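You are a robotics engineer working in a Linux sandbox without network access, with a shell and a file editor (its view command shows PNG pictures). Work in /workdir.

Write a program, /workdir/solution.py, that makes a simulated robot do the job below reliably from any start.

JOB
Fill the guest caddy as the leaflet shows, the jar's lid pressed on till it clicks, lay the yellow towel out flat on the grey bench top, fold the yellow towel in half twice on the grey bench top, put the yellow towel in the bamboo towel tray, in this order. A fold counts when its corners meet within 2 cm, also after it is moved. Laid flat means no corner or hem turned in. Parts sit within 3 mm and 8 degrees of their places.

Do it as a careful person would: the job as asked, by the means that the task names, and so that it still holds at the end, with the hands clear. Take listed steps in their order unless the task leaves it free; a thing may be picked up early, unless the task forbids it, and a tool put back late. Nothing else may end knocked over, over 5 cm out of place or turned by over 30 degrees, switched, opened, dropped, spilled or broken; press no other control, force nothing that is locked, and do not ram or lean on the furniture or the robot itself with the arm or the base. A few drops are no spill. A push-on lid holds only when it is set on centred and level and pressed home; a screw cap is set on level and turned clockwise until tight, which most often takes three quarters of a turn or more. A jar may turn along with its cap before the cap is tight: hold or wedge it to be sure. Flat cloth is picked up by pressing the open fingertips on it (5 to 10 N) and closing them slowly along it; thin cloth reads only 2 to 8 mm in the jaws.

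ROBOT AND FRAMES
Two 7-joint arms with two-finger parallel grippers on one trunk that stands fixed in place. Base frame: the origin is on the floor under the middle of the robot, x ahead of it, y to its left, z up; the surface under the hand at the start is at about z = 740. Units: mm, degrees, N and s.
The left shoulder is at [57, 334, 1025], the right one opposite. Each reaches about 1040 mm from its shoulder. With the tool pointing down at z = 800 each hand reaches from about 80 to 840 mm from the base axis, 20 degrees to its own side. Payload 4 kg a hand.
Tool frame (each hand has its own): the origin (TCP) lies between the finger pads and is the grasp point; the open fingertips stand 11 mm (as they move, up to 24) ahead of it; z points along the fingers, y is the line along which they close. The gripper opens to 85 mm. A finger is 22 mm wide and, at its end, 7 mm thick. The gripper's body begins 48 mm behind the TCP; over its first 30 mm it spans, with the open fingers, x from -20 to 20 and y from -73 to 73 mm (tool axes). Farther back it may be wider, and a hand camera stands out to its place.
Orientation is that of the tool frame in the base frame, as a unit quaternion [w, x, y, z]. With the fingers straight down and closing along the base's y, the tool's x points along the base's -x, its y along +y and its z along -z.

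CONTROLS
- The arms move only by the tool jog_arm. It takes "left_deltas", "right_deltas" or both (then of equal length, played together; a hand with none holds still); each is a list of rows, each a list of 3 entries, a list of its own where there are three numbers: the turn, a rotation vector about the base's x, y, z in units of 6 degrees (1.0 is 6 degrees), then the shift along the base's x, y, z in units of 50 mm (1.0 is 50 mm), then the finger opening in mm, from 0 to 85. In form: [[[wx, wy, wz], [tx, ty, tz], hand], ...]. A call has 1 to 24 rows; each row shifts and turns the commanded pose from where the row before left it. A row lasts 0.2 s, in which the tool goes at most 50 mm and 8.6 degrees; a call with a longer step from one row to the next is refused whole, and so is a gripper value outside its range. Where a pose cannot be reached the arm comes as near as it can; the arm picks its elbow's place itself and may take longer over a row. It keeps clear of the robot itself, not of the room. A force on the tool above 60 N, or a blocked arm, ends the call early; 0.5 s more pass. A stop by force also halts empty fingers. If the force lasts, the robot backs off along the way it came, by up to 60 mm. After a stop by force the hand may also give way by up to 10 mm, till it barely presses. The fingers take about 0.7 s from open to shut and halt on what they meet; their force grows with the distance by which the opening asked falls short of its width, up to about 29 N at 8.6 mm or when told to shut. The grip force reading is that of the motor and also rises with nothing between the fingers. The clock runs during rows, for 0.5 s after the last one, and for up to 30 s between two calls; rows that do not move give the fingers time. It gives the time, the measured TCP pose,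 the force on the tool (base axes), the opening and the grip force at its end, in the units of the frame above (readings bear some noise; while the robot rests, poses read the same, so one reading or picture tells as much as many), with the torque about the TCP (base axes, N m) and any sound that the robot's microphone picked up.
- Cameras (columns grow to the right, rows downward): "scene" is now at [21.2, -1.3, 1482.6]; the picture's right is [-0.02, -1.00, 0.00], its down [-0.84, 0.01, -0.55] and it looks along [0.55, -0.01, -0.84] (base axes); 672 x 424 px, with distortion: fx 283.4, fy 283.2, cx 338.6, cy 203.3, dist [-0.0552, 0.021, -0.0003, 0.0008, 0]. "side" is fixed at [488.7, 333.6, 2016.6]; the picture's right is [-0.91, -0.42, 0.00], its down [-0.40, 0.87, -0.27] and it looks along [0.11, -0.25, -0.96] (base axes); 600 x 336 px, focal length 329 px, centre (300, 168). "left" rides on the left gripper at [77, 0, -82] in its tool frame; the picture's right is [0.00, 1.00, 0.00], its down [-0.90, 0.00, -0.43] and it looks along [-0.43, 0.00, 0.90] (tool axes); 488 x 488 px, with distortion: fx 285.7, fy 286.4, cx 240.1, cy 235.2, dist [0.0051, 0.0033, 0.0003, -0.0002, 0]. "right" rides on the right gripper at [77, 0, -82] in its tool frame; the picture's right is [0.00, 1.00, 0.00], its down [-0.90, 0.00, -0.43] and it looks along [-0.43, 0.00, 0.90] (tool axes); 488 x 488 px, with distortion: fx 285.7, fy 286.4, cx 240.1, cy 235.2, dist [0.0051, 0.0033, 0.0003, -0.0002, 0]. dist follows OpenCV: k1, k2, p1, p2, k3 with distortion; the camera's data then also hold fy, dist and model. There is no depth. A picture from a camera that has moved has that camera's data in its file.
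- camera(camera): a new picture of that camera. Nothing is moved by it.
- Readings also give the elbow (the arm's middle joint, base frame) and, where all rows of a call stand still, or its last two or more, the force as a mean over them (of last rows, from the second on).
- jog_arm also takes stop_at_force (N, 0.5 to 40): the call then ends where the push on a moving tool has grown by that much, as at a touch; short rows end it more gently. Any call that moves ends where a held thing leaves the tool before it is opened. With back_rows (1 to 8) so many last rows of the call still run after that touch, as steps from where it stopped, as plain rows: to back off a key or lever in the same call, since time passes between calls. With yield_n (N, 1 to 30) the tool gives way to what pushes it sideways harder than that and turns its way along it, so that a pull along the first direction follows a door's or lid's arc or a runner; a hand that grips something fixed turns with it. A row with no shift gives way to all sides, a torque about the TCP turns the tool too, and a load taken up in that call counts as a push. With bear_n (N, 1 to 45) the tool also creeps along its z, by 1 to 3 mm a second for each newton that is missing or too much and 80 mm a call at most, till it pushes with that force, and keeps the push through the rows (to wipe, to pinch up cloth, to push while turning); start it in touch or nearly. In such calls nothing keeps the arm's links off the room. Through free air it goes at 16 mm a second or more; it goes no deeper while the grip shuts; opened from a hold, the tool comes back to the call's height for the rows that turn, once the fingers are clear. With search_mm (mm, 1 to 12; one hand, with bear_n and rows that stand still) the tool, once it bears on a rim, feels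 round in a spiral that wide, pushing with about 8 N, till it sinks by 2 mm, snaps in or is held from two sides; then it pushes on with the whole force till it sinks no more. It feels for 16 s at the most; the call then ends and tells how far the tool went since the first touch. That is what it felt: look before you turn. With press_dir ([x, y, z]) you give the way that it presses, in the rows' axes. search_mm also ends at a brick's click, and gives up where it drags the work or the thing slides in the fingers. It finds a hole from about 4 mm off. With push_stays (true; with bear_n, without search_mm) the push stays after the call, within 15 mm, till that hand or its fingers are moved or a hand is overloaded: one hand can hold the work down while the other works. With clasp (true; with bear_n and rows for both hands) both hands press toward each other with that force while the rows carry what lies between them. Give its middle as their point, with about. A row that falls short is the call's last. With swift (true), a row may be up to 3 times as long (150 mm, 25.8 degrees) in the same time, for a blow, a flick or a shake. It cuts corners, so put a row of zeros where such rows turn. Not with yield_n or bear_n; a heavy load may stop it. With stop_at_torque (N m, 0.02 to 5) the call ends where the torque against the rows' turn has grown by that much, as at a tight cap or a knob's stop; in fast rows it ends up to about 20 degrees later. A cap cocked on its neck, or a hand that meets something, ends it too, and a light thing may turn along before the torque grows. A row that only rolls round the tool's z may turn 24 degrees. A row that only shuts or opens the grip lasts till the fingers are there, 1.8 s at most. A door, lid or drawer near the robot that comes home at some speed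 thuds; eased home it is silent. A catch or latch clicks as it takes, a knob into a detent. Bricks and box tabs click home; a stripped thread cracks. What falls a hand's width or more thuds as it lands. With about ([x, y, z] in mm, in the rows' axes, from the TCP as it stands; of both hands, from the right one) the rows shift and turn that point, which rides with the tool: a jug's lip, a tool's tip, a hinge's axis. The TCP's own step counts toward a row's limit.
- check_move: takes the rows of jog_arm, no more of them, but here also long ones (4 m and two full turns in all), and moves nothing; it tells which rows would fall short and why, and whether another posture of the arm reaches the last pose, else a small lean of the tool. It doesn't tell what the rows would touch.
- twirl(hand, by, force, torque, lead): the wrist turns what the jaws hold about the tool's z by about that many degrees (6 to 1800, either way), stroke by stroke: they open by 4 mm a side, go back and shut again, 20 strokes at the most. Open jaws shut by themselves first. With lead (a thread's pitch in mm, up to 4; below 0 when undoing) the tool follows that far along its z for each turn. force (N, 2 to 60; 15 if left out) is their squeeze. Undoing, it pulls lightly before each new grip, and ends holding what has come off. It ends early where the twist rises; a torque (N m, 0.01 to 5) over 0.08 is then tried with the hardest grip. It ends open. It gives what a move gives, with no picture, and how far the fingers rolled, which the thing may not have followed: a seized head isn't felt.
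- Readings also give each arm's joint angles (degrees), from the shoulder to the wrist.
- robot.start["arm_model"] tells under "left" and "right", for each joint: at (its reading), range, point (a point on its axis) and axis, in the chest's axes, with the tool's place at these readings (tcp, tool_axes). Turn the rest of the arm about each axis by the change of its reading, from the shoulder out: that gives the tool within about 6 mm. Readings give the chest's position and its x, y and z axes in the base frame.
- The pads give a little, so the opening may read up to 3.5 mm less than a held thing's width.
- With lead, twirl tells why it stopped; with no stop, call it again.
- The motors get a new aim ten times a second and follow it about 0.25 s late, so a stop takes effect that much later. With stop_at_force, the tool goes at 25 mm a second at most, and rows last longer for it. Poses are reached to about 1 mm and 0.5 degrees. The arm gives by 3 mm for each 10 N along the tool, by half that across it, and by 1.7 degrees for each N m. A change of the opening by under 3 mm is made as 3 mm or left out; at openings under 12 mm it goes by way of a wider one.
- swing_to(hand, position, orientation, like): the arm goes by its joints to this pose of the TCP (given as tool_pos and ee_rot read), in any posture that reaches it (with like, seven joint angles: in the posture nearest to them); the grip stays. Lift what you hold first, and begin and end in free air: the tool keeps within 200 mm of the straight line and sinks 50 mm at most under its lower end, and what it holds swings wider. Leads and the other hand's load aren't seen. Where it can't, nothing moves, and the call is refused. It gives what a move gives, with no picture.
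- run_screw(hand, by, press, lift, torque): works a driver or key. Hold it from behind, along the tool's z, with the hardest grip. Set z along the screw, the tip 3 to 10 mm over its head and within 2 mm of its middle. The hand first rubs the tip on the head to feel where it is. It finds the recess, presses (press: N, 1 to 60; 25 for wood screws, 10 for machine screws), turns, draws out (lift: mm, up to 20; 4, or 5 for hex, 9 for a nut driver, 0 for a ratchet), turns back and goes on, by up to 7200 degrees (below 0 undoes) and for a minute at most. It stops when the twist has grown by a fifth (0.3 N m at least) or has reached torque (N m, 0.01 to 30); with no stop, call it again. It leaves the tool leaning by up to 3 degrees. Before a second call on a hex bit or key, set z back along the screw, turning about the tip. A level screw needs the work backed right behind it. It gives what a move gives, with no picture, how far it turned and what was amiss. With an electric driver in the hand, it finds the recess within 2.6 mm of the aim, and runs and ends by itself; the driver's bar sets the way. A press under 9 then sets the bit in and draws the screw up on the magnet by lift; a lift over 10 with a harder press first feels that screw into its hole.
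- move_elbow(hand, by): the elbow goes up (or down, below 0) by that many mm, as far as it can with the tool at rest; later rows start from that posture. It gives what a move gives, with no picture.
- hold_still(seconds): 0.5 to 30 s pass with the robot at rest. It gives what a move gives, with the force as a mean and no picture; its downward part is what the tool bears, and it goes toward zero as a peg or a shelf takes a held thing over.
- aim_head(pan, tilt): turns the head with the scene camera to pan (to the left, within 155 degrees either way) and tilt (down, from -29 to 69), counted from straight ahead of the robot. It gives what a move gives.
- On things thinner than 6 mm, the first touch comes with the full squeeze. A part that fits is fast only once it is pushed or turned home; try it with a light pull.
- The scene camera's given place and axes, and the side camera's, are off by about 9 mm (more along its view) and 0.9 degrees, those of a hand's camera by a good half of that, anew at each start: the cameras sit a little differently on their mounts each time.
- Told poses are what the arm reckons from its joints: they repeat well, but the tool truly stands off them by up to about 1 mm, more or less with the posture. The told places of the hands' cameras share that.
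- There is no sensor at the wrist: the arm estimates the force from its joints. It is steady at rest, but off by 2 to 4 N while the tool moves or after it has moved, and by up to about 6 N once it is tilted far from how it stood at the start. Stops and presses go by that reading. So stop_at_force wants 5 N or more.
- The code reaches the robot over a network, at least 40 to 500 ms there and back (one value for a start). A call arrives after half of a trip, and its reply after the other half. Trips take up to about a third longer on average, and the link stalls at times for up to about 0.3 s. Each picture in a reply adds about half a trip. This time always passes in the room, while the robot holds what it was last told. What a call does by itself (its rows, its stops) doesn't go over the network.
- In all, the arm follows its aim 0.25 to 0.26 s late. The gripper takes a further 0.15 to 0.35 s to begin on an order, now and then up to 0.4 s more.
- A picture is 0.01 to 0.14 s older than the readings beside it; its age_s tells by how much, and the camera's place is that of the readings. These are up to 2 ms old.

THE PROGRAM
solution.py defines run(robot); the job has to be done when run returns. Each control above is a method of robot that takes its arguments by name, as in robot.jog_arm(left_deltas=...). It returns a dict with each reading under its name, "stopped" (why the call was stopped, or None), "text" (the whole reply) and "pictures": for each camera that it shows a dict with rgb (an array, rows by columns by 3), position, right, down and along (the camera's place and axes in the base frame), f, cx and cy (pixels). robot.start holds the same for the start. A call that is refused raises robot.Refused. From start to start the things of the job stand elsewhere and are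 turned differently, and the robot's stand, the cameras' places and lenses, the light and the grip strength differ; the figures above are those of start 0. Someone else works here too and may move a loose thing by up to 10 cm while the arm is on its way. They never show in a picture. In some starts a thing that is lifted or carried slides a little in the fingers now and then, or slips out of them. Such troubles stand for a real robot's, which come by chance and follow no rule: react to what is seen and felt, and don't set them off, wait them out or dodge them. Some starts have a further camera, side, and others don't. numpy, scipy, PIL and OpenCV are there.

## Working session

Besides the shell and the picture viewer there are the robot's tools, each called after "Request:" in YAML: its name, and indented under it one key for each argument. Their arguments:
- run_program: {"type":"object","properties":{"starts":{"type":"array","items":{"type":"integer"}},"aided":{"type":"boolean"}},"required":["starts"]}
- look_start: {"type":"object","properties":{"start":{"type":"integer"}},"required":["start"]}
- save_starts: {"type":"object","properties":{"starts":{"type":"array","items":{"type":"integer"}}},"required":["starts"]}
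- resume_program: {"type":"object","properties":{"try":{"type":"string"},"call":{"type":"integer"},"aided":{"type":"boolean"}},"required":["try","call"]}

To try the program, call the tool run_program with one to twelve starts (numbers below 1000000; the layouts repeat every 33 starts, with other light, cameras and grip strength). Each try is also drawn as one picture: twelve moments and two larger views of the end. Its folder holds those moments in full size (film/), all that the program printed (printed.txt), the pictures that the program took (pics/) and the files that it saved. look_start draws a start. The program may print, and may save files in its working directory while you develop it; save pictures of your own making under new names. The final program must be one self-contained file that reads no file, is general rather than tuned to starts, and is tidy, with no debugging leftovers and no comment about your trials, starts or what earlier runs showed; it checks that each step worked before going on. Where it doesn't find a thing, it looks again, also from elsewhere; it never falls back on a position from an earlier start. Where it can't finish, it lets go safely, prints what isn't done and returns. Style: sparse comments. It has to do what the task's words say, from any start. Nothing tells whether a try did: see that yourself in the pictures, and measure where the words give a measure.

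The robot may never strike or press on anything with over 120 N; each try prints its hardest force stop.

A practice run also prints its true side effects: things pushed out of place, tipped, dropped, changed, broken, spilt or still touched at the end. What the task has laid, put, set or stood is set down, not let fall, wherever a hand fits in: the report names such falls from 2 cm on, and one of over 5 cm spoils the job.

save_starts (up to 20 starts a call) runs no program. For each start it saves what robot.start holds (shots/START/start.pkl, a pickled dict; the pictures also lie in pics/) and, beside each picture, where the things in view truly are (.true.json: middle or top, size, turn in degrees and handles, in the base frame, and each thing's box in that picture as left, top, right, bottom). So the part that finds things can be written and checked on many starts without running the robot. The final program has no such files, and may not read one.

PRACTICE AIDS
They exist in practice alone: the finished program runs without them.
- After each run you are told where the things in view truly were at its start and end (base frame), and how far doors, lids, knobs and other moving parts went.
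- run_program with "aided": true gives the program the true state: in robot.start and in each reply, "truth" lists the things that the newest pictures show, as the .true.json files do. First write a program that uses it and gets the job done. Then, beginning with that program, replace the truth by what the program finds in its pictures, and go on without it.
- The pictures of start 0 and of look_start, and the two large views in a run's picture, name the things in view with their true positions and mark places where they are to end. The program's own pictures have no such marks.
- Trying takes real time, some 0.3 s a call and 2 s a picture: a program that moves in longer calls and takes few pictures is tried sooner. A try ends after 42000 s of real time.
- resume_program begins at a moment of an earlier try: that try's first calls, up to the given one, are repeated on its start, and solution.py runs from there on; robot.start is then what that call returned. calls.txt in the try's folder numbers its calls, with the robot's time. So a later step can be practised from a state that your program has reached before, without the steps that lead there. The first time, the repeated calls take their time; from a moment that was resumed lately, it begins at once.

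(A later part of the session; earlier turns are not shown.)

```bash
cd /workdir/dev; cat p10_core.py
```

```text
"""Fills the guest caddy, then lays out, folds and puts away the yellow towel.

Lengths are in mm and angles in degrees, in the base frame unless a name says otherwise.
"""
import copy
import functools
import itertools
from collections import namedtuple

import cv2
import numpy as np
from scipy.ndimage import gaussian_filter1d, maximum_filter1d, minimum_filter1d
from scipy.optimize import least_squares
from scipy.spatial.transform import Rotation

X, Y, Z = np.eye(3)
DOWN = np.diag([-1.0, 1.0, -1.0])
BENCH_WIDTH, BENCH_DEPTH = 1140.0, 780.0
CAMERA_AT = np.array([77.0, 0.0, -82.0])
CAMERA_TILT = 25.5
JOINT_STEP = 10.0
TOOL_BALLS = np.array([[0, 0, -260, 48], [0, 0, -210, 46], [0, 0, -165, 46], [0, 0, -120, 42], [0, 30, -70, 36],
                       [0, -30, -70, 36], [0, 22, -20, 22], [0, -22, -20, 22], [0, 14, 10, 15], [0, -14, 10, 15],
                       [82, 0, -93, 32], [52, 24, -180, 28], [52, -24, -180, 28]], float)


class Trouble(Exception):
    """A step did not work out."""


# ---------------------------------------------------------------- geometry

def vec(*parts):
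    return np.hstack(parts).astype(float)


def norm(v):
    return float(np.linalg.norm(v))


def unit(v):
    return np.asarray(v, float) / max(norm(v), 1e-9)


def turn(axis, degrees):
    return cv2.Rodrigues(np.asarray(axis, float) * np.radians(degrees))[0]


def rotvec(R):
    return Rotation.from_matrix(R).as_rotvec(degrees=True)


def heading(v):
    return float(np.degrees(np.arctan2(v[1], v[0])))


def toward(degrees):
    return turn(Z, degrees) @ X


def wrap(degrees, period=360.0):
    return (degrees + period / 2) % period - period / 2


def orthonormal(M):
    u, _, v = np.linalg.svd(M)
    return u @ v


def facing(yaw, pitch=0.0):
    """Tool axes with the camera behind a hand that faces yaw; pitch swings the fingers forward."""
    return turn(Z, yaw) @ turn(Y, -pitch) @ DOWN


def tip_ahead(opening):
    return float(np.interp(opening, [0, 20, 40, 60, 85], [24, 24, 22.5, 19, 11]))


class Pose(namedtuple("Pose", "p R")):
    def __matmul__(self, other):
        return Pose(self.p + self.R @ other.p, self.R @ other.R)

    def inverse(self):
        return Pose(-self.R.T @ self.p, self.R.T)

    def apply(self, points):
        return np.asarray(points, float) @ self.R.T + self.p

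    def shifted(self, by):
        return Pose(self.p + by, self.R)

    def at_height(self, z):
        return Pose(vec(self.p[:2], z), self.R)

    def blend(self, other, t):
        return Pose(self.p + t * (other.p - self.p), turn(rotvec(other.R @ self.R.T), t) @ self.R)

    def steps_to(self, other, step, angle):
        return max(norm(other.p - self.p) / step, norm(rotvec(other.R @ self.R.T)) / angle)

    @property
    def yaw(self):
        return heading(self.R[:, 0])


def standing(x, y, z, yaw=0.0):
    return Pose(vec(x, y, z), turn(Z, yaw))


# ---------------------------------------------------------------- arms

class Chain:
    """Kinematics of one arm."""

    def __init__(self, model, chest):
        self.limits = np.array(model["range"], float)
        self.at = np.array(model["at"], float)
        self.points = np.array(model["point"], float) + chest
        self.axes = np.array([unit(a) for a in model["axis"]])
        self.tool = Pose(vec(model["tcp"]) + chest, orthonormal(np.array(model["tool_axes"]).T))
        self.upright, points, axes = self.forward(np.zeros(7))
        self.signs = np.sign(axes.sum(1))
        self.shoulder = vec(points[0, :2], points[1, 2])
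        self.lengths = np.diff(vec(points[1::2, 2], self.upright.p[2]))

    def forward(self, q):
        R, t, points, axes = np.eye(3), np.zeros(3), [], []
        for point, axis, angle in zip(self.points, self.axes, q - self.at):
            points.append(R @ point + t)
            axes.append(R @ axis)
            R = R @ turn(axis, angle)
            t = points[-1] - R @ point
        return Pose(t, R) @ self.tool, np.array(points), np.array(axes)

    def settle(self, q, goal, rounds):
        """Least joint motion onto a pose, as the arm's own controller makes it."""
        for _ in range(rounds):
            pose, points, axes = self.forward(q)
            error = np.concatenate([goal.p - pose.p, 300 * cv2.Rodrigues(goal.R @ pose.R.T)[0].ravel()])
            if norm(error) < 1:
                break
            J = np.vstack([np.cross(axes, pose.p - points).T, 300 * axes.T])
            q = q + np.degrees(J.T @ np.linalg.solve(J @ J.T + 50 * np.eye(6), error))
        return q, norm(error)

    def follow(self, q, poses):
        """Joint angles along straight moves through the poses, or None if out of reach."""
        track, here = [q], self.forward(q)[0]
        for goal in poses:
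            count = int(here.steps_to(goal, 40, 10)) + 1
            for i in range(count):
                q, error = self.settle(q, here.blend(goal, (i + 1) / count), 5)
                if error > 3:
                    return None
                track.append(q)
            here = goal
        return track

    def stations(self, q, poses):
        """Joint angles at each of the poses in turn."""
        return [q := self.follow(q, [pose])[-1] for pose in poses]

    def postures(self, goal):
        """Joint angles that reach a pose, for several places of the elbow."""
        upper, fore, hand = self.lengths
        wrist = goal.p - hand * goal.R[:, 2] - self.shoulder
        span = norm(wrist)
        if not 240 < span < upper + fore - 0.5:
            return
        along = wrist / span
        up = unit(Z - along * along[2])
        foot = (upper ** 2 - fore ** 2 + span ** 2) / (2 * span)
        for swivel in range(-75, 76, 15):
            elbow = along * foot + turn(along, swivel) @ up * np.sqrt(upper ** 2 - foot ** 2)
            u, f = unit(elbow), unit(wrist - elbow)
            bend = np.degrees(np.arccos(np.clip(u @ f, -1, 1)))
            x = unit(f - u * (u @ f))
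            shoulder = np.column_stack([x, np.cross(u, x), u])
            rest = (shoulder @ turn(Y, bend)).T @ goal.R @ self.upright.R.T
            for a, b in itertools.product(self.twists(shoulder), self.twists(rest)):
                q = wrap(vec(a, bend, b) * self.signs)
                if self.margin(q) > 0 and abs(q[0]) < 120 and abs(q[2]) < 130:
                    q, error = self.settle(q, goal, 8)
                    if error < 3:
                        yield q

    @staticmethod
    def twists(R):
        a = vec(heading(R[:2, 2]), np.degrees(np.arccos(np.clip(R[2, 2], -1, 1))), heading((-R[2, 0], R[2, 1])))
        return a, a * [1, -1, 1] + [180, 0, 180]

    def margin(self, q):
        return min((q - self.limits[:, 0]).min(), (self.limits[:, 1] - q).min())

    def body(self, q):
        """Balls (x, y, z, radius) that stand for the arm and its gripper."""
        pose, points, _ = self.forward(q)
        links = np.vstack([np.linspace(self.shoulder, points[3], 7)[:-1], np.linspace(points[3], points[5], 6)])
        return np.vstack([np.c_[links, np.full(12, 48.0)], np.c_[pose.apply(TOOL_BALLS[:, :3]), TOOL_BALLS[:, 3]]])


def apart(a, b):
    return float((np.linalg.norm(a[:, None, :3] - b[:, :3], axis=2) - a[:, 3:] - b[:, 3]).min())


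class Hand:
    """One arm and its gripper."""

    def __init__(self, rig, name):
        self.rig, self.name = rig, name
        self.side = 1 if name == "left" else -1
        self.chain = Chain(rig.state["arm_model"][name], vec(rig.state["chest position"]))
        self.grip = 85.0 if self.opening > 80 else 0.0
        self.mount, self.grey = np.zeros(6), None

    def reading(self, key):
        return self.rig.state[f"{self.name}_{key}"]

    @property
    def pose(self):
        w, x, y, z = self.reading("ee_rot")
        return Pose(vec(self.reading("tool_pos")), Rotation.from_quat([x, y, z, w]).as_matrix())

    @property
    def joints(self):
        return vec(self.reading("joint angles"))

    @property
    def opening(self):
        return self.reading("opening")

    @property
    def force(self):
        return vec(self.reading("contact_force"))

    def awkwardness(self, q):
        bench = self.rig.bench
        pose, points, _ = self.chain.forward(q)
        elbow, wrist = points[3], points[5]
        gap = min(*bench.room([elbow, wrist, *pose.apply([[0, 0, -150], CAMERA_AT])]) - [50, 46, 42, 25],
                  min(elbow[2], wrist[2]) - bench.z - 100)
        return (max(0, 40 - gap) ** 2 / 120 + max(0, 14 - self.chain.margin(q)) ** 2 / 12
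                + max(0, 210 - norm(elbow[:2])) / 10 + max(0, 130 - self.side * elbow[1]) / 40
                + max(0, 10 - abs(q[1])) / 10)

    def strain(self, track):
        """How awkward a run of postures is, not counting a way out of the first; from 10 on it is not safe."""
        if track is None:
            return np.inf
        costs = [self.awkwardness(q) for q in track]
        while len(costs) > 1 and costs[1] < costs[0] + 0.05:
            del costs[0]
        jump = np.abs(np.diff(track, axis=0)).max() if len(track) > 1 else 0
        return max(costs) + max(0, jump - 22) / 3

    def eased(self, pose, axis=None):
        """The pose, leant about the fingertips just enough to be well within reach."""
        upper, fore, hand = self.chain.lengths
        tips = pose.apply([0, 0, 24])
        axis = unit(np.cross(tips - self.chain.shoulder, Z)) if axis is None else axis
        for lean in sorted(range(-60, 80, 2), key=abs):
            R = turn(axis, lean) @ pose.R
            wrist = tips - (hand + 24) * R[:, 2] - self.chain.shoulder
            span = norm(wrist)
            if 290 < span < 708:
                inner = np.degrees(np.arccos((span ** 2 + fore ** 2 - upper ** 2) / (2 * span * fore)))
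                forearm = turn(unit(np.cross(Z, wrist)), inner) @ unit(wrist)
                if forearm @ R[:, 2] > np.cos(np.radians(103)):
                    return Pose(tips - 24 * R[:, 2], R)
        return pose

    def clear(self, track):
        """Whether a run of postures keeps away from the other arm as it stands."""
        other = self.rig.other(self)
        there = other.chain.body(other.joints)
        gaps = [apart(self.chain.body(q), there) for q in track]
        return min(gaps) > min(12, gaps[0] - 2)

    def ways(self, poses, limit=10.0):
        """Strain and first joint angles of the ways through the poses, best first."""
        found = []
        for q in self.chain.postures(poses[0]):
            if (q[5] > -25 or self.joints[5] < 0) and self.awkwardness(q) < limit:
                strain = max(self.awkwardness(q), self.strain(self.chain.follow(q, poses[1:])))
                if strain < limit:
                    found.append((strain, q))
        return sorted(found, key=lambda way: way[0] + norm(way[1] - self.joints) / 400)

    def can_swing(self, a, b):
        track = [a + (b - a) * t for t in np.linspace(0, 1, int(np.abs(b - a).max() / 10) + 2)]
        places = np.array([self.chain.forward(q)[0].p for q in track])
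        line = np.linspace(places[0], places[-1], len(places))
        return (self.strain(track) < 10 and self.clear(track) and (places - line)[:, 2].min() > -20
                and np.linalg.norm(places - line, axis=1).max() < 70)

    def swing(self, goal, q):
        x, y, z, w = Rotation.from_matrix(goal.R).as_quat()
        self.rig.call("swing_to", hand=self.name, position=goal.p.tolist(), orientation=[w, x, y, z], like=q.tolist())
        if self.rig.stopped:
            raise Trouble(self.rig.stopped)

    def swing_route(self, a, b, depth=3):
        """Postures that keep a swing from a to b near the straight line."""
        if self.can_swing(a, b):
            return [b]
        if depth == 0:
            return None
        middle = (a + b) / 2
        place = (self.chain.forward(a)[0].p + self.chain.forward(b)[0].p) / 2
        middle, error = self.chain.settle(middle, Pose(place, self.chain.forward(middle)[0].R), 12)
        if error > 3:
            return None
        first, second = self.swing_route(a, middle, depth - 1), self.swing_route(middle, b, depth - 1)
        return first and second and first + second

    def route(self, goal, then=(), heed=True):
        """Strain, arrival posture and swings (none for a straight move) of the best way to a pose."""
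        track = self.chain.follow(self.joints, [goal])
        best = np.inf, None, []
        if track is not None and (not heed or self.clear(track)):
            best = max(self.strain(track), self.strain(self.chain.follow(track[-1], then))), track[-1], []
        for strain, q in self.ways([goal, *then], min(10, best[0] - 1.5)) if best[0] > 2 else ():
            swings = self.swing_route(self.joints, q) if heed else [q]
            if swings:
                return strain + 1.5, q, swings
        return best

    def travel(self, goal, then=(), grip=None):
        """Goes through free air to a pose, in a posture that also suits the poses after it."""
        strain, _, swings = self.route(goal, then)
        if strain >= 10:
            raise Trouble(f"the {self.name} hand has no safe way to {goal.p.round()}")
        for q in swings:
            self.swing(goal if q is swings[-1] else self.chain.forward(q)[0], q)
        if not swings:
            self.move(goal, grip=grip)
        elif grip is not None:
            self.set_grip(grip)

    def move(self, *poses, grip=None, **options):
        if grip is not None:
            self.grip = float(grip)
        self.rig.move({self: poses}, **options)

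    def shift(self, by, **options):
        self.move(self.pose.shifted(by), **options)

    def home_in(self, goal, within=0.45, tries=5):
        for _ in range(tries):
            if norm((self.pose.p - goal.p)[:2]) < within and self.pose.steps_to(goal, 1.5, 0.5) < 1:
                return
            self.move(goal)

        if opening != self.grip:
            self.grip = float(opening)
            self.stay(1)

    def stay(self, rows, **options):
        self.rig.play({self: [(self.pose, self.grip)] * rows}, **options)

    def look(self):
        view = View(self.rig.picture(self.name), self)
        if self.grey is None:
            self.grey = view.grey(self.rig.bench)
        return view

    def look_at(self, target, yaw, pitch, distance):
        """Takes a picture with a point in the middle of the part that the fingers leave free."""
        for aside, more in itertools.product((0, -25, 25, -50, 50), (0, 12, -12, 24)):
            R = facing(yaw + aside, pitch + more)
            pose = Pose(target - R @ (CAMERA_AT + distance * turn(Y, -10) @ Z), R)
            if self.route(pose)[0] < 5:
                self.travel(pose, grip=85)
                return self.look()
        raise Trouble(f"the {self.name} hand cannot look at {target.round()}")


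class Rig:
    """The robot, with its newest readings."""

    def __init__(self, robot):
        self.robot = robot
        self.state = dict(robot.start)
        self.stopped, self.text = None, ""
        self.bench = None
        self.hands = self.left, self.right = Hand(self, "left"), Hand(self, "right")

    def call(self, control, **arguments):
        try:
            reply = getattr(self.robot, control)(**arguments)
        except self.robot.Refused as refusal:
            raise Trouble(f"{control} was refused: {refusal}") from refusal
        self.state.update(reply)
        self.stopped, self.text = reply.get("stopped"), reply.get("text", "")
        return reply

    def picture(self, camera):
        return self.call("camera", camera=camera)["pictures"][camera]

    def wait(self, seconds):
        self.call("hold_still", seconds=seconds)

    def other(self, hand):
        return self.left if hand is self.right else self.right

    def play(self, tracks, **options):
        """Plays a list of (pose, opening) for each hand, one entry to a row."""
        rows = {}
        for hand, track in tracks.items():
            before = [hand.pose] + [pose for pose, _ in track]
            rows[f"{hand.name}_deltas"] = [
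                [(rotvec(b.R @ a.R.T) / 6).tolist(), ((b.p - a.p) / 50).tolist(), float(np.clip(opening, 0, 85))]
                for a, (b, opening) in zip(before, track)]
            hand.grip = float(track[-1][1])
        for first in range(0, len(track), 24):
            self.call("jog_arm", **{key: value[first:first + 24] for key, value in rows.items()}, **options)
            if self.stopped:
                break

    def move(self, paths, step=40.0, angle=8.0, may_stop=False, **options):
        """Moves the hands together, in straight lines through equally many poses."""
        paths = {hand: [hand.pose, *path] for hand, path in paths.items()}
        legs = [max(path[i].steps_to(path[i + 1], step, angle) for path in paths.values())
                for i in range(len(next(iter(paths.values()))) - 1)]
        marks = np.cumsum([0, *np.maximum(legs, 1e-6)])

        def pose_at(hand, time):
            t = np.interp(time, marks, np.arange(len(marks)))
            i = min(int(t), len(legs) - 1)
            return paths[hand][i].blend(paths[hand][i + 1], t - i)

        # Rows that ask for fast joints make the arm throw its elbow outward, so they are shortened.
        times = np.linspace(0, marks[-1], int(np.ceil(marks[-1])) + 1)
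        effort = np.ones(len(times) - 1)
        for hand in paths:
            track = [hand.joints]
            for time in times[1:]:
                track.append(hand.chain.settle(track[-1], pose_at(hand, time), 5)[0])
            effort = np.maximum(effort, np.abs(np.diff(track, axis=0)).max(1) / JOINT_STEP)
        spent = np.cumsum([0, *np.minimum(effort, 4)])
        times = np.interp(np.linspace(0, spent[-1], int(np.ceil(spent[-1] - 1e-6)) + 1)[1:], spent, times)
        self.play({hand: [(pose_at(hand, time), hand.grip) for time in times] for hand in paths}, **options)
        if self.stopped and not may_stop and "stop_at_force" not in options:
            raise Trouble(self.stopped)
        for hand, path in paths.items():
            if not self.stopped and "bear_n" not in options and hand.pose.steps_to(path[-1], 15, 6) > 1:
                raise Trouble(f"the {hand.name} hand fell short of {path[-1].p.round()}")


class Bench:
    """The bench top, which has walls at its sides and back."""

    def __init__(self, front, left, z):
        self.front, self.left, self.z = front, left, z

    @property
    def right(self):
        return self.left - BENCH_WIDTH

    @property
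    def middle(self):
        return self.left - BENCH_WIDTH / 2

    def at(self, x, y, height=0.0):
        return vec(self.front + x, self.middle + y, self.z + height)

    def room(self, points):
        """How far points are from the walls, and from whatever leans on the back one."""
        x, y, z = np.transpose(points)
        back = self.front + np.minimum(BENCH_DEPTH, 585 + 0.7 * (z - self.z))
        return np.minimum(BENCH_WIDTH / 2 - abs(y - self.middle), back - x)
```

```bash
cd /workdir/dev; cat p20_vision.py p25_bench.py p40_outline.py p50_towel.py
```

```text
# ---------------------------------------------------------------- pictures

def block(x, y, z):
    return np.array(list(itertools.product(x, y, z)), float)


def gripper_blocks(opening, knuckle_width=20):
    """Corners of convex parts that enclose the gripper, in the tool frame."""
    half, tip = opening / 2, tip_ahead(opening)
    parts = [block((-21, 21), (-45, 45), (-80, -46)), block((-38, 38), (-45, 45), (-150, -80))]
    for s in (-1, 1):
        knuckle = block((-knuckle_width, knuckle_width), (s * half, s * (half + 27)), (tip - 52, tip - 40))
        parts.append(np.vstack([block((-11, 11), (s * half, s * (half + 8)), (tip,)),
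                                block((-11, 11), (s * half, s * (half + 14)), (tip - 40,))]))
        parts.append(np.vstack([knuckle, block((-20, 20), (s * 10, s * (62 + half / 4)), (-80,))]))
    return parts


class View:
    """A picture and the geometry of its camera."""

    def __init__(self, picture, hand=None):
        self.rgb = picture["rgb"].astype(np.float32)
        self.told = Pose(vec(picture["position"]),
                         orthonormal(np.array([picture["right"], picture["down"], picture["along"]]).T))
        self.focal = vec(picture["f"], picture.get("fy", picture["f"]))
        self.centre = vec(picture["cx"], picture["cy"])
        self.dist = vec(picture.get("dist", np.zeros(5)))
        self.hand = hand
        self.free = np.ones(self.rgb.shape[:2], np.uint8)
        if hand:
            self.tool = hand.pose
            for part in gripper_blocks(hand.opening):
                self.hide(self.tool.apply(part), 14)

    def camera(self, mount=None):
        if self.hand is None:
            return self.told
        mount = self.hand.mount if mount is None else mount
        return self.told @ Pose(mount[:3], turn(mount[3:], 1))

    def project(self, points, mount=None):
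        eye = self.camera(mount)
        local = (np.asarray(points, float) - eye.p) @ eye.R
        x, y = np.moveaxis(np.clip(local[..., :2] / np.maximum(local[..., 2:], 5), -2.5, 2.5), -1, 0)
        k1, k2, p1, p2, _ = self.dist
        r = x * x + y * y
        gain = 1 + k1 * r + k2 * r * r
        bent = [x * gain + 2 * p1 * x * y + p2 * (r + 2 * x * x), y * gain + p1 * (r + 2 * y * y) + 2 * p2 * x * y]
        return np.stack(bent, -1) * self.focal + self.centre

    def locate(self, pixels, z):
        """Where the rays through the pixels meet a level plane."""
        eye = self.camera()
        flat = cv2.undistortPoints((np.reshape(pixels, (-1, 1, 2)) - self.centre) / self.focal, np.eye(3), self.dist)
        rays = np.c_[flat[:, 0], np.ones(len(flat))] @ eye.R.T
        return eye.p + rays * ((z - eye.p[2]) / np.minimum(rays[:, 2:], -1e-3))

    def hide(self, points, margin=2):
        hull = cv2.convexHull(self.project(points).round().astype(np.int32))
        cv2.fillPoly(self.free, [hull], 0)
        cv2.polylines(self.free, [hull], True, 0, margin)

    def read(self, image, pixels, how=cv2.INTER_LINEAR):
        pixels = np.asarray(pixels, np.float32)
        return cv2.remap(image, pixels.reshape(len(pixels), -1, 2), None, how).reshape(pixels.shape[:-1] + image.shape[2:])

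    def shows(self, pixels):
        inside = ((pixels > 3) & (pixels < np.array(self.free.shape[::-1]) - 4)).all(-1)
        return inside & (self.read(self.free, pixels, cv2.INTER_NEAREST) > 0)

    def grey(self, bench):
        """The colour in which this picture shows the bench top."""
        grid = Grid(bench.front + 30, bench.front + 580, bench.right + 30, bench.left - 30, 10)
        pixels = self.project(grid.points(bench.z))
        colours = self.read(self.rgb, pixels)[self.shows(pixels)]
        dull = colours[(np.ptp(colours, axis=1) < 0.25 * colours.max(1)) & (colours.max(1) > 50)]
        return np.median(dull if len(dull) > 20 else self.rgb.reshape(-1, 3), axis=0) + 1

    def chroma(self):
        """Hue and saturation as a point in the plane, with the bench's grey at its origin."""
        hue, saturation, _ = cv2.split(cv2.cvtColor(cv2.blur(self.rgb, (3, 3)) / self.hand.grey, cv2.COLOR_RGB2HSV))
        return np.dstack(cv2.polarToCart(saturation, hue, angleInDegrees=True))

    def edge_distances(self):
        """For each of 8 directions, how many pixels away the nearest edge runs that way."""
        smooth = cv2.GaussianBlur(self.rgb, (0, 0), 0.8)
        dx, dy = cv2.Sobel(smooth, -1, 1, 0), cv2.Sobel(smooth, -1, 0, 1)
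        channel = (dx ** 2 + dy ** 2).argmax(2)[..., None]
        dx, dy = (np.take_along_axis(d, channel, 2)[..., 0] for d in (dx, dy))
        edges = cv2.Canny(dx.astype(np.int16), dy.astype(np.int16), 12, 24, L2gradient=True) > 0
        direction = np.degrees(np.arctan2(dy, dx)) + 90
        return np.array([cv2.distanceTransform((~edges | (np.abs(wrap(direction - 22.5 * i, 180)) > 24)).astype(np.uint8),
                                               cv2.DIST_L2, 3) for i in range(8)])

    def edge_match(self, pixels, tangents, slack):
        """How well edges run through the pixels, give or take slack times the tangents' length."""
        direction = np.round(np.arctan2(tangents[..., 1], tangents[..., 0]) * 8 / np.pi).astype(int) % 8
        column, row = np.moveaxis(np.clip(pixels + 0.5, 0, np.array(self.free.shape[::-1]) - 1).astype(int), -1, 0)
        tolerance = 1 + 0.7 * slack * np.median(np.linalg.norm(tangents[0], axis=-1))
        return 1 / (1 + (self.edge_distances[direction, row, column] / tolerance) ** 2)

    def trace(self, pose, contour, mount=None):
        """A contour's pixels and normals, and which of them are in sight."""
        pixels = self.project(pose.apply(contour[:, :3]), mount)
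        normals = (self.project(pose.apply(contour[:, :3] + contour[:, 3:]), mount) - pixels) @ [[0, -1], [1, 0]]
        return pixels, normals / (np.linalg.norm(normals, axis=1, keepdims=True) + 1e-9), self.shows(pixels[None])[0]

    def nearest_edges(self, pixels, normals, reach):
        """The strongest edge within reach along each normal, and whether there is one."""
        steps = np.arange(-reach - 0.75, reach + 0.76, 0.25)
        probes = pixels[:, None] + steps[:, None] * normals[:, None]
        profile = sum(self.read(self.rgb, probes + side * normals[:, None, ::-1] * [1, -1], cv2.INTER_CUBIC) for side in (-1, 0, 1))
        slope = np.linalg.norm(profile[:, 4:] - profile[:, :-4], axis=2) / 3
        before, here, after = slope[:, :-2], slope[:, 1:-1], slope[:, 2:]
        peaks = here * ((here >= before) & (here >= after)) / (1 + (steps[3:-3] / reach) ** 2)
        at = np.arange(len(pixels)), peaks.argmax(1)
        between = 0.125 * (before[at] - after[at]) / np.minimum(before[at] - 2 * here[at] + after[at], -1e-6)
        return pixels + normals * (steps[3:-3][at[1]] + between)[:, None], peaks[at] > 3

    def plan(self, grid, z):
        """The picture laid out on a level plane, and where it is valid."""
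        pixels = self.project(grid.points(z))
        return self.read(self.rgb, pixels), self.shows(pixels)


class Grid:
    """Cells of a plan view; rows run along x and columns along y."""

    def __init__(self, x0, x1, y0, y1, cell):
        self.origin, self.cell = vec(x0, y0), cell
        self.shape = int((x1 - x0) / cell) + 1, int((y1 - y0) / cell) + 1

    def place(self, cells):
        return self.origin + np.asarray(cells, float) * self.cell

    def points(self, z):
        return np.dstack([self.place(np.dstack(np.indices(self.shape))), np.full(self.shape, z)])


def find_bench(views, z=740.0):
    """The bench, from the shadow lines at the foot of its side walls and the drop at its front edge."""
    grid = Grid(30, 900, -900, 900, 3)
    depth, width = 160, int(BENCH_WIDTH / 3)
    sides = fronts = 0
    for view in views:
        slack = 6 if view.hand else 45
        rgb, valid = view.plan(grid, z)
        light = cv2.GaussianBlur(np.log(rgb.mean(2) + 10), (0, 0), 1.2)
        valid = cv2.erode(valid.astype(np.uint8), np.ones((15, 15)))
        lines = np.cumsum(valid * np.clip(np.minimum(np.roll(light, 7, 1), np.roll(light, -7, 1)) - light, 0, 0.2), 0)
        drops = np.cumsum(valid * np.clip(np.roll(light, -2, 0) - np.roll(light, 2, 0), -0.4, 0.4), 1)
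        lines = gaussian_filter1d(maximum_filter1d(lines[depth:] - lines[:-depth], slack // 3 + 1, 1), slack / 6 + 1, 1)
        sides += lines[:, width:] + lines[:, :-width]
        fronts += gaussian_filter1d((drops[:, width:] - drops[:, :-width])[:-depth], slack / 12 + 0.5, 0)
    column = (3 * sides + fronts).max(0).argmax()
    front, right = grid.place([fronts[:, column].argmax(), column])
    return Bench(front, right + BENCH_WIDTH, z)


# ---------------------------------------------------------------- seeing the towel

TOWEL_SHORT, TOWEL_LONG = 294.0, 392.0
Corner = namedtuple("Corner", "p inward angle sides")


def yellowness(rgb, grey):
    """Above 1 for the towel, below 1 for wood; glare pales them both."""
    r, g, b = np.moveaxis(rgb / grey, -1, 0)
    return (np.minimum(r, g) - b) / (np.maximum(r, g) + 0.08) / np.interp(rgb[..., 0], [190, 245], [0.41, 0.315])


def fit_line(points):
    middle = points.mean(0)
    along = np.linalg.svd(points - middle, full_matrices=False)[2][0]
    return middle, along * np.sign(along @ (points[-1] - points[0]))


def cross(a, b):
    return a[..., 0] * b[..., 1] - a[..., 1] * b[..., 0]


def meet(first, second):
    (p, u), (q, v) = first, second
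    return p + u * cross(q - p, v) / cross(u, v)


class Outline:
    """The towel's silhouette, laid on a level plane."""

    def __init__(self, views, bench, z, cell=1.5):
        grid = Grid(bench.front - 60, bench.front + BENCH_DEPTH - 60, bench.right, bench.left, cell)
        score, seen = np.zeros(grid.shape), np.zeros(grid.shape, bool)
        for view in views:
            rgb, valid = view.plan(grid, z)
            fresh = valid & ~seen
            score[fresh] = yellowness(rgb[fresh], view.grey(bench))
            seen |= valid
        core = cv2.morphologyEx((score > 1).astype(np.uint8), cv2.MORPH_OPEN, np.ones((3, 3)))
        count, labels = cv2.connectedComponents(cv2.dilate(core, np.ones((5, 5))) & (score > 0.6))
        weight = np.bincount(labels[core > 0], minlength=count)
        if weight.max() * cell ** 2 < 600:
            raise Trouble("the towel is not in sight")
        mask = (labels == weight.argmax()).astype(np.uint8)
        cells = max(cv2.findContours(mask, cv2.RETR_EXTERNAL, cv2.CHAIN_APPROX_NONE)[0], key=len)[:, 0, ::-1]
        blind = cv2.dilate((~seen).astype(np.uint8), np.ones((7, 7)), borderValue=1)[tuple(cells.T)] > 0
        rim = gaussian_filter1d(grid.place(cells), 1.2, axis=0, mode="wrap")
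        run = np.cumsum(np.linalg.norm(rim - np.roll(rim, 1, 0), axis=1))
        marks = np.arange(run[0], run[-1])
        self.rim = np.c_[np.interp(marks, run, rim[:, 0]), np.interp(marks, run, rim[:, 1])]
        self.blind = np.interp(marks, run, blind) > 0
        if cross(self.rim, np.roll(self.rim, -1, 0)).sum() < 0:
            self.rim, self.blind = self.rim[::-1], self.blind[::-1]
        self.area = cross(self.rim, np.roll(self.rim, -1, 0)).sum() / 2
        self.middle = grid.place(np.argwhere(mask).mean(0))
        self.corners = self.find_corners()

    def depth(self, point):
        """How far inside the silhouette a point lies."""
        return cv2.pointPolygonTest(self.rim.astype(np.float32), tuple(map(float, point[:2])), True)

    def straight_run(self, start, way):
        """The rim points from one of them on, as far as they keep to a line."""
        order = (start + way * np.arange(min(450, len(self.rim) // 2))) % len(self.rim)
        points, end = self.rim[order], 20
        while end + 5 < len(points) and not self.blind[order[end:end + 5]].any():
            chord = unit(points[end + 5] - points[3])
            if np.abs(cross(points[3:end + 5] - points[3], chord)).max() > 2.5 + end / 70:
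                break
            end += 5
        return points[3:end]

    def find_corners(self):
        back, ahead = np.roll(self.rim, 20, 0) - self.rim, np.roll(self.rim, -20, 0) - self.rim
        angles = np.degrees(np.arctan2(cross(ahead, back), (ahead * back).sum(1))) % 360
        sharpest = minimum_filter1d(angles, 31, mode="wrap")
        clear = ~maximum_filter1d(self.blind, 41, mode="wrap")
        corners = []
        for i in np.flatnonzero((angles == sharpest) & (angles < 140) & clear):
            runs = [self.straight_run(i, way) for way in (1, -1)]
            (_, u), (_, v) = lines = [fit_line(run[:50]) for run in runs]
            tip = meet(*lines) if abs(cross(u, v)) > 0.3 else self.rim[i]
            tip = tip if norm(tip - self.rim[i]) < 8 else self.rim[i]
            angle = np.degrees(np.arccos(np.clip(u @ v, -1, 1)))
            corners.append(Corner(tip, unit(u + v), angle, [run[-1] - tip for run in runs]))
        return corners


# ---------------------------------------------------------------- handling the towel

RIDGE = 31.0
LEANS = {0: 0, 16: 1.6, -16: 1.6, 30: 3, -30: 3}
Spot = namedtuple("Spot", "p height along tilt", defaults=(0.0,))
Pinch = namedtuple("Pinch", "p along thickness opening dip follow", defaults=(3.0, 52.0, 0.0, 1.0))


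def hem_pinch(corner, along, across, **manner):
    """A pinch that closes along a hem, with its outer finger on the corner."""
    return Pinch(corner + RIDGE * along + 11 * across, heading(along), **manner)


class Hold:
    """A pinch, with the side that the hand faces and its lean about the closing line."""

    def __init__(self, hand, pinch, twist, lean):
        self.hand, self.pinch, self.twist, self.lean = hand, pinch, twist, lean
        self.down = self.pose(Spot(pinch.p, pinch.thickness + 2, pinch.along), level=True)
        if pinch.dip:
            tilt = turn(toward(pinch.along + 90), -np.degrees(pinch.dip / (pinch.opening + 7)))
            self.down = Pose(self.down.apply([0, 0, 24]) - 24 * tilt @ self.down.R[:, 2] - pinch.dip / 2 * Z, tilt @ self.down.R)

    def pose(self, spot, level=False):
        """The tool's pose with the pinched cloth at a spot."""
        R = turn(toward(spot.along + 90), -spot.tilt) @ facing(spot.along + self.twist, self.lean)
        tips = vec(spot.p, self.hand.rig.bench.z + spot.height)
        pose = self.hand.eased(Pose(tips - 24 * R[:, 2], R), R[:, 1] if level else None)
        return pose.shifted(Z * 11 * np.abs(pose.R[2, :2]).sum())

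    @property
    def place(self):
        return self.hand.pose.apply([0, 0, 24])[:2]


class TowelWork:
    def __init__(self, rig, lane):
        self.rig, self.bench, self.lane = rig, rig.bench, lane
        self.holds = {}

    def at(self, x, y):
        return vec(self.bench.front + x, self.bench.middle + y)

    def park(self, hand):
        place = vec(self.bench.front + 170, self.bench.middle + hand.side * 360, self.bench.z + 280)
        hand.travel(hand.eased(Pose(place, facing(hand.side * 80))))

    def survey(self, hand, centre, yaw, height=430):
        eye = vec(centre, self.bench.z + height) - 15 * toward(yaw)
        hand.travel(hand.eased(Pose(eye, facing(yaw, -8))))
        view = hand.look()
        outline = Outline([view], self.bench, self.bench.z + 3)
        note(view, outline)
        return outline

    def plan(self, pinches, path):
        """Holds for the pinches that let the hands follow the path, which gives the spots for a hold."""
        @functools.cache
        def option(hand, twist, lean):
            if hand not in pinches:
                hold, q = self.holds[hand], hand.joints
                poses = [hand.pose, hand.pose, *map(hold.pose, path(hold))]
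                strain = min(hand.strain(hand.chain.follow(q, poses)), 9)
            else:
                hold = Hold(hand, pinches[hand], twist, lean)
                poses = [hold.down.shifted(80 * Z), hold.down, *map(hold.pose, path(hold))]
                strain, q, _ = hand.route(poses[0], poses[1:], heed=len(pinches) == 1)
            return strain, hold, poses, strain < 10 and [hand.chain.body(q) for q in hand.chain.stations(q, poses)]

        hands = [hand for hand in self.rig.hands[::-1] if hand in pinches or hand in self.holds]
        choices = itertools.product(*[[((twist, lean), LEANS[lean]) for twist in (90, -90) for lean in LEANS]
                                      if hand in pinches else [((0, 0), 0)] for hand in hands])
        best, chosen = np.inf, None
        for choice in sorted(choices, key=lambda choice: sum(cost for _, cost in choice)):
            cost = sum(cost for _, cost in choice)
            if cost >= best:
                break
            options = [option(hand, *manner) for hand, (manner, _) in zip(hands, choice)]
            if all(bodies for *_, bodies in options):
                gap = min(map(apart, options[0][3], options[1][3])) if len(hands) == 2 else np.inf
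                cost += sum(strain for strain, *_ in options) + max(0, 30 - gap) / 5
                if gap > 12 and cost < best:
                    best, chosen = cost, [(hold, poses) for _, hold, poses, _ in options if hold.hand in pinches]
        if chosen is None:
            raise Trouble("the towel cannot be taken there")
        print('   plan', round(best, 1), [(h.hand.name, int(h.twist), h.lean) for h, _ in chosen])
        return chosen

    def reach(self, pinches, path):
        chosen = self.plan(pinches, path)
        for hold, poses in chosen:
            hold.hand.travel(poses[0], poses[1:], grip=hold.pinch.opening)
            self.holds[hold.hand] = hold
        self.rig.move({hold.hand: [hold.down] for hold, _ in chosen}, step=25)

    def drag(self, strokes, thickness=3.0, force=5):
        """Presses shut fingers on the cloth and slides it from one point to another."""
        def path(hold):
            return [Spot(p, thickness + 2, hold.pinch.along) for p in np.linspace(*strokes[hold.hand], 4)[1:]]

        self.reach({hand: Pinch(a, heading(b - a), thickness, 0) for hand, (a, b) in strokes.items()}, path)
        self.carry(path, step=10, bear_n=force, press_dir=[0, 0, -1])
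        self.withdraw(*strokes)

    def withdraw(self, *hands):
        self.rig.move({hand: [hand.pose.shifted(30 * Z), hand.eased(hand.pose.shifted(90 * Z))] for hand in hands})
        for hand in hands:
            self.holds.pop(hand, None)

    def pinch(self, pinches, path, force=8):
        self.reach(pinches, path)
        for attempt in range(3):
            # The hand follows its outer finger in, so that the inner one keeps the rest of the towel in place.
            self.rig.play({hand: [(hand.pose, pinch.opening)] * 3 for hand, pinch in pinches.items()}, bear_n=force, press_dir=[0, 0, -1])
            steps = np.linspace(0, 1, 8)
            self.rig.play({hand: [(hand.pose.shifted(toward(pinch.along) * went * pinch.follow * (pinch.opening / 2 - 4)), pinch.opening * (1 - shut))
                                  for went, shut in zip([0, *steps, 1], [*steps, 1, 1])] for hand, pinch in pinches.items()},
                          bear_n=force, press_dir=[0, 0, -1])
            if self.rig.stopped:
                self.rig.play({hand: [(hand.pose, hand.opening * (1 - shut)) for shut in (*steps, 1)] for hand in pinches}, bear_n=force, press_dir=[0, 0, -1])
            pinches = {hand: pinch for hand, pinch in pinches.items() if hand.opening < 2.2}
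            if not pinches: return
            for hand, pinch in pinches.items():
                hand.set_grip(10); hand.shift(15*Z); hand.move(self.holds[hand].down.shifted(15*Z),grip=pinch.opening); hand.move(self.holds[hand].down)
        raise Trouble("the pinch caught no cloth")

    def carry(self, path, part=slice(None), step=35, **options):
        self.rig.move({hand: [hold.pose(spot) for spot in path(hold)[part]] for hand, hold in self.holds.items()},
                      step=step, **options)

    def release(self, *hands, opening=30):
        self.rig.play({hand: [(hand.pose, opening)] for hand in hands})
        self.withdraw(*hands)

    def fold(self, pinches, goals, height):
        """Carries a hem over in an arc and brushes its turned-back edge flat."""
        def path(hold):
            pinch = hold.pinch
            start = pinch.p + 24 * toward(pinch.along)[:2]
            run = goals[hold.hand] - start
            return [Spot(start + t * run, height + lift * (norm(run) + 30), pinch.along)
                    for t, lift in ((0.04, 0.12), (0.38, 0.38), (0.58, 0.38), (0.9, 0.1), (1, 0))]

        self.pinch(pinches, path)
        self.carry(path, slice(3), step=25)
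        self.carry(path, slice(3, None), step=20)
        self.rig.picture("scene")
        self.rig.play({hand: [(hand.pose, 24)] for hand in pinches})
        self.rig.picture("scene")
        def brush(stations):
            return lambda hold: [Spot(goals[hold.hand] + ahead * toward(hold.pinch.along)[:2], height + up, hold.pinch.along) for ahead, up in stations]
        self.carry(brush([(0, 40)]))
        for hand in pinches: hand.grip = 0
        self.carry(brush([(-55, 40), (-55, 30), (-52, -3)]), step=20)
        for hand in pinches: self.rig.picture(hand.name)
        self.carry(brush([(-22, -1), (5, 12), (30, 18), (55, 18), (60, 70)]), step=12)
        self.holds.clear()
```

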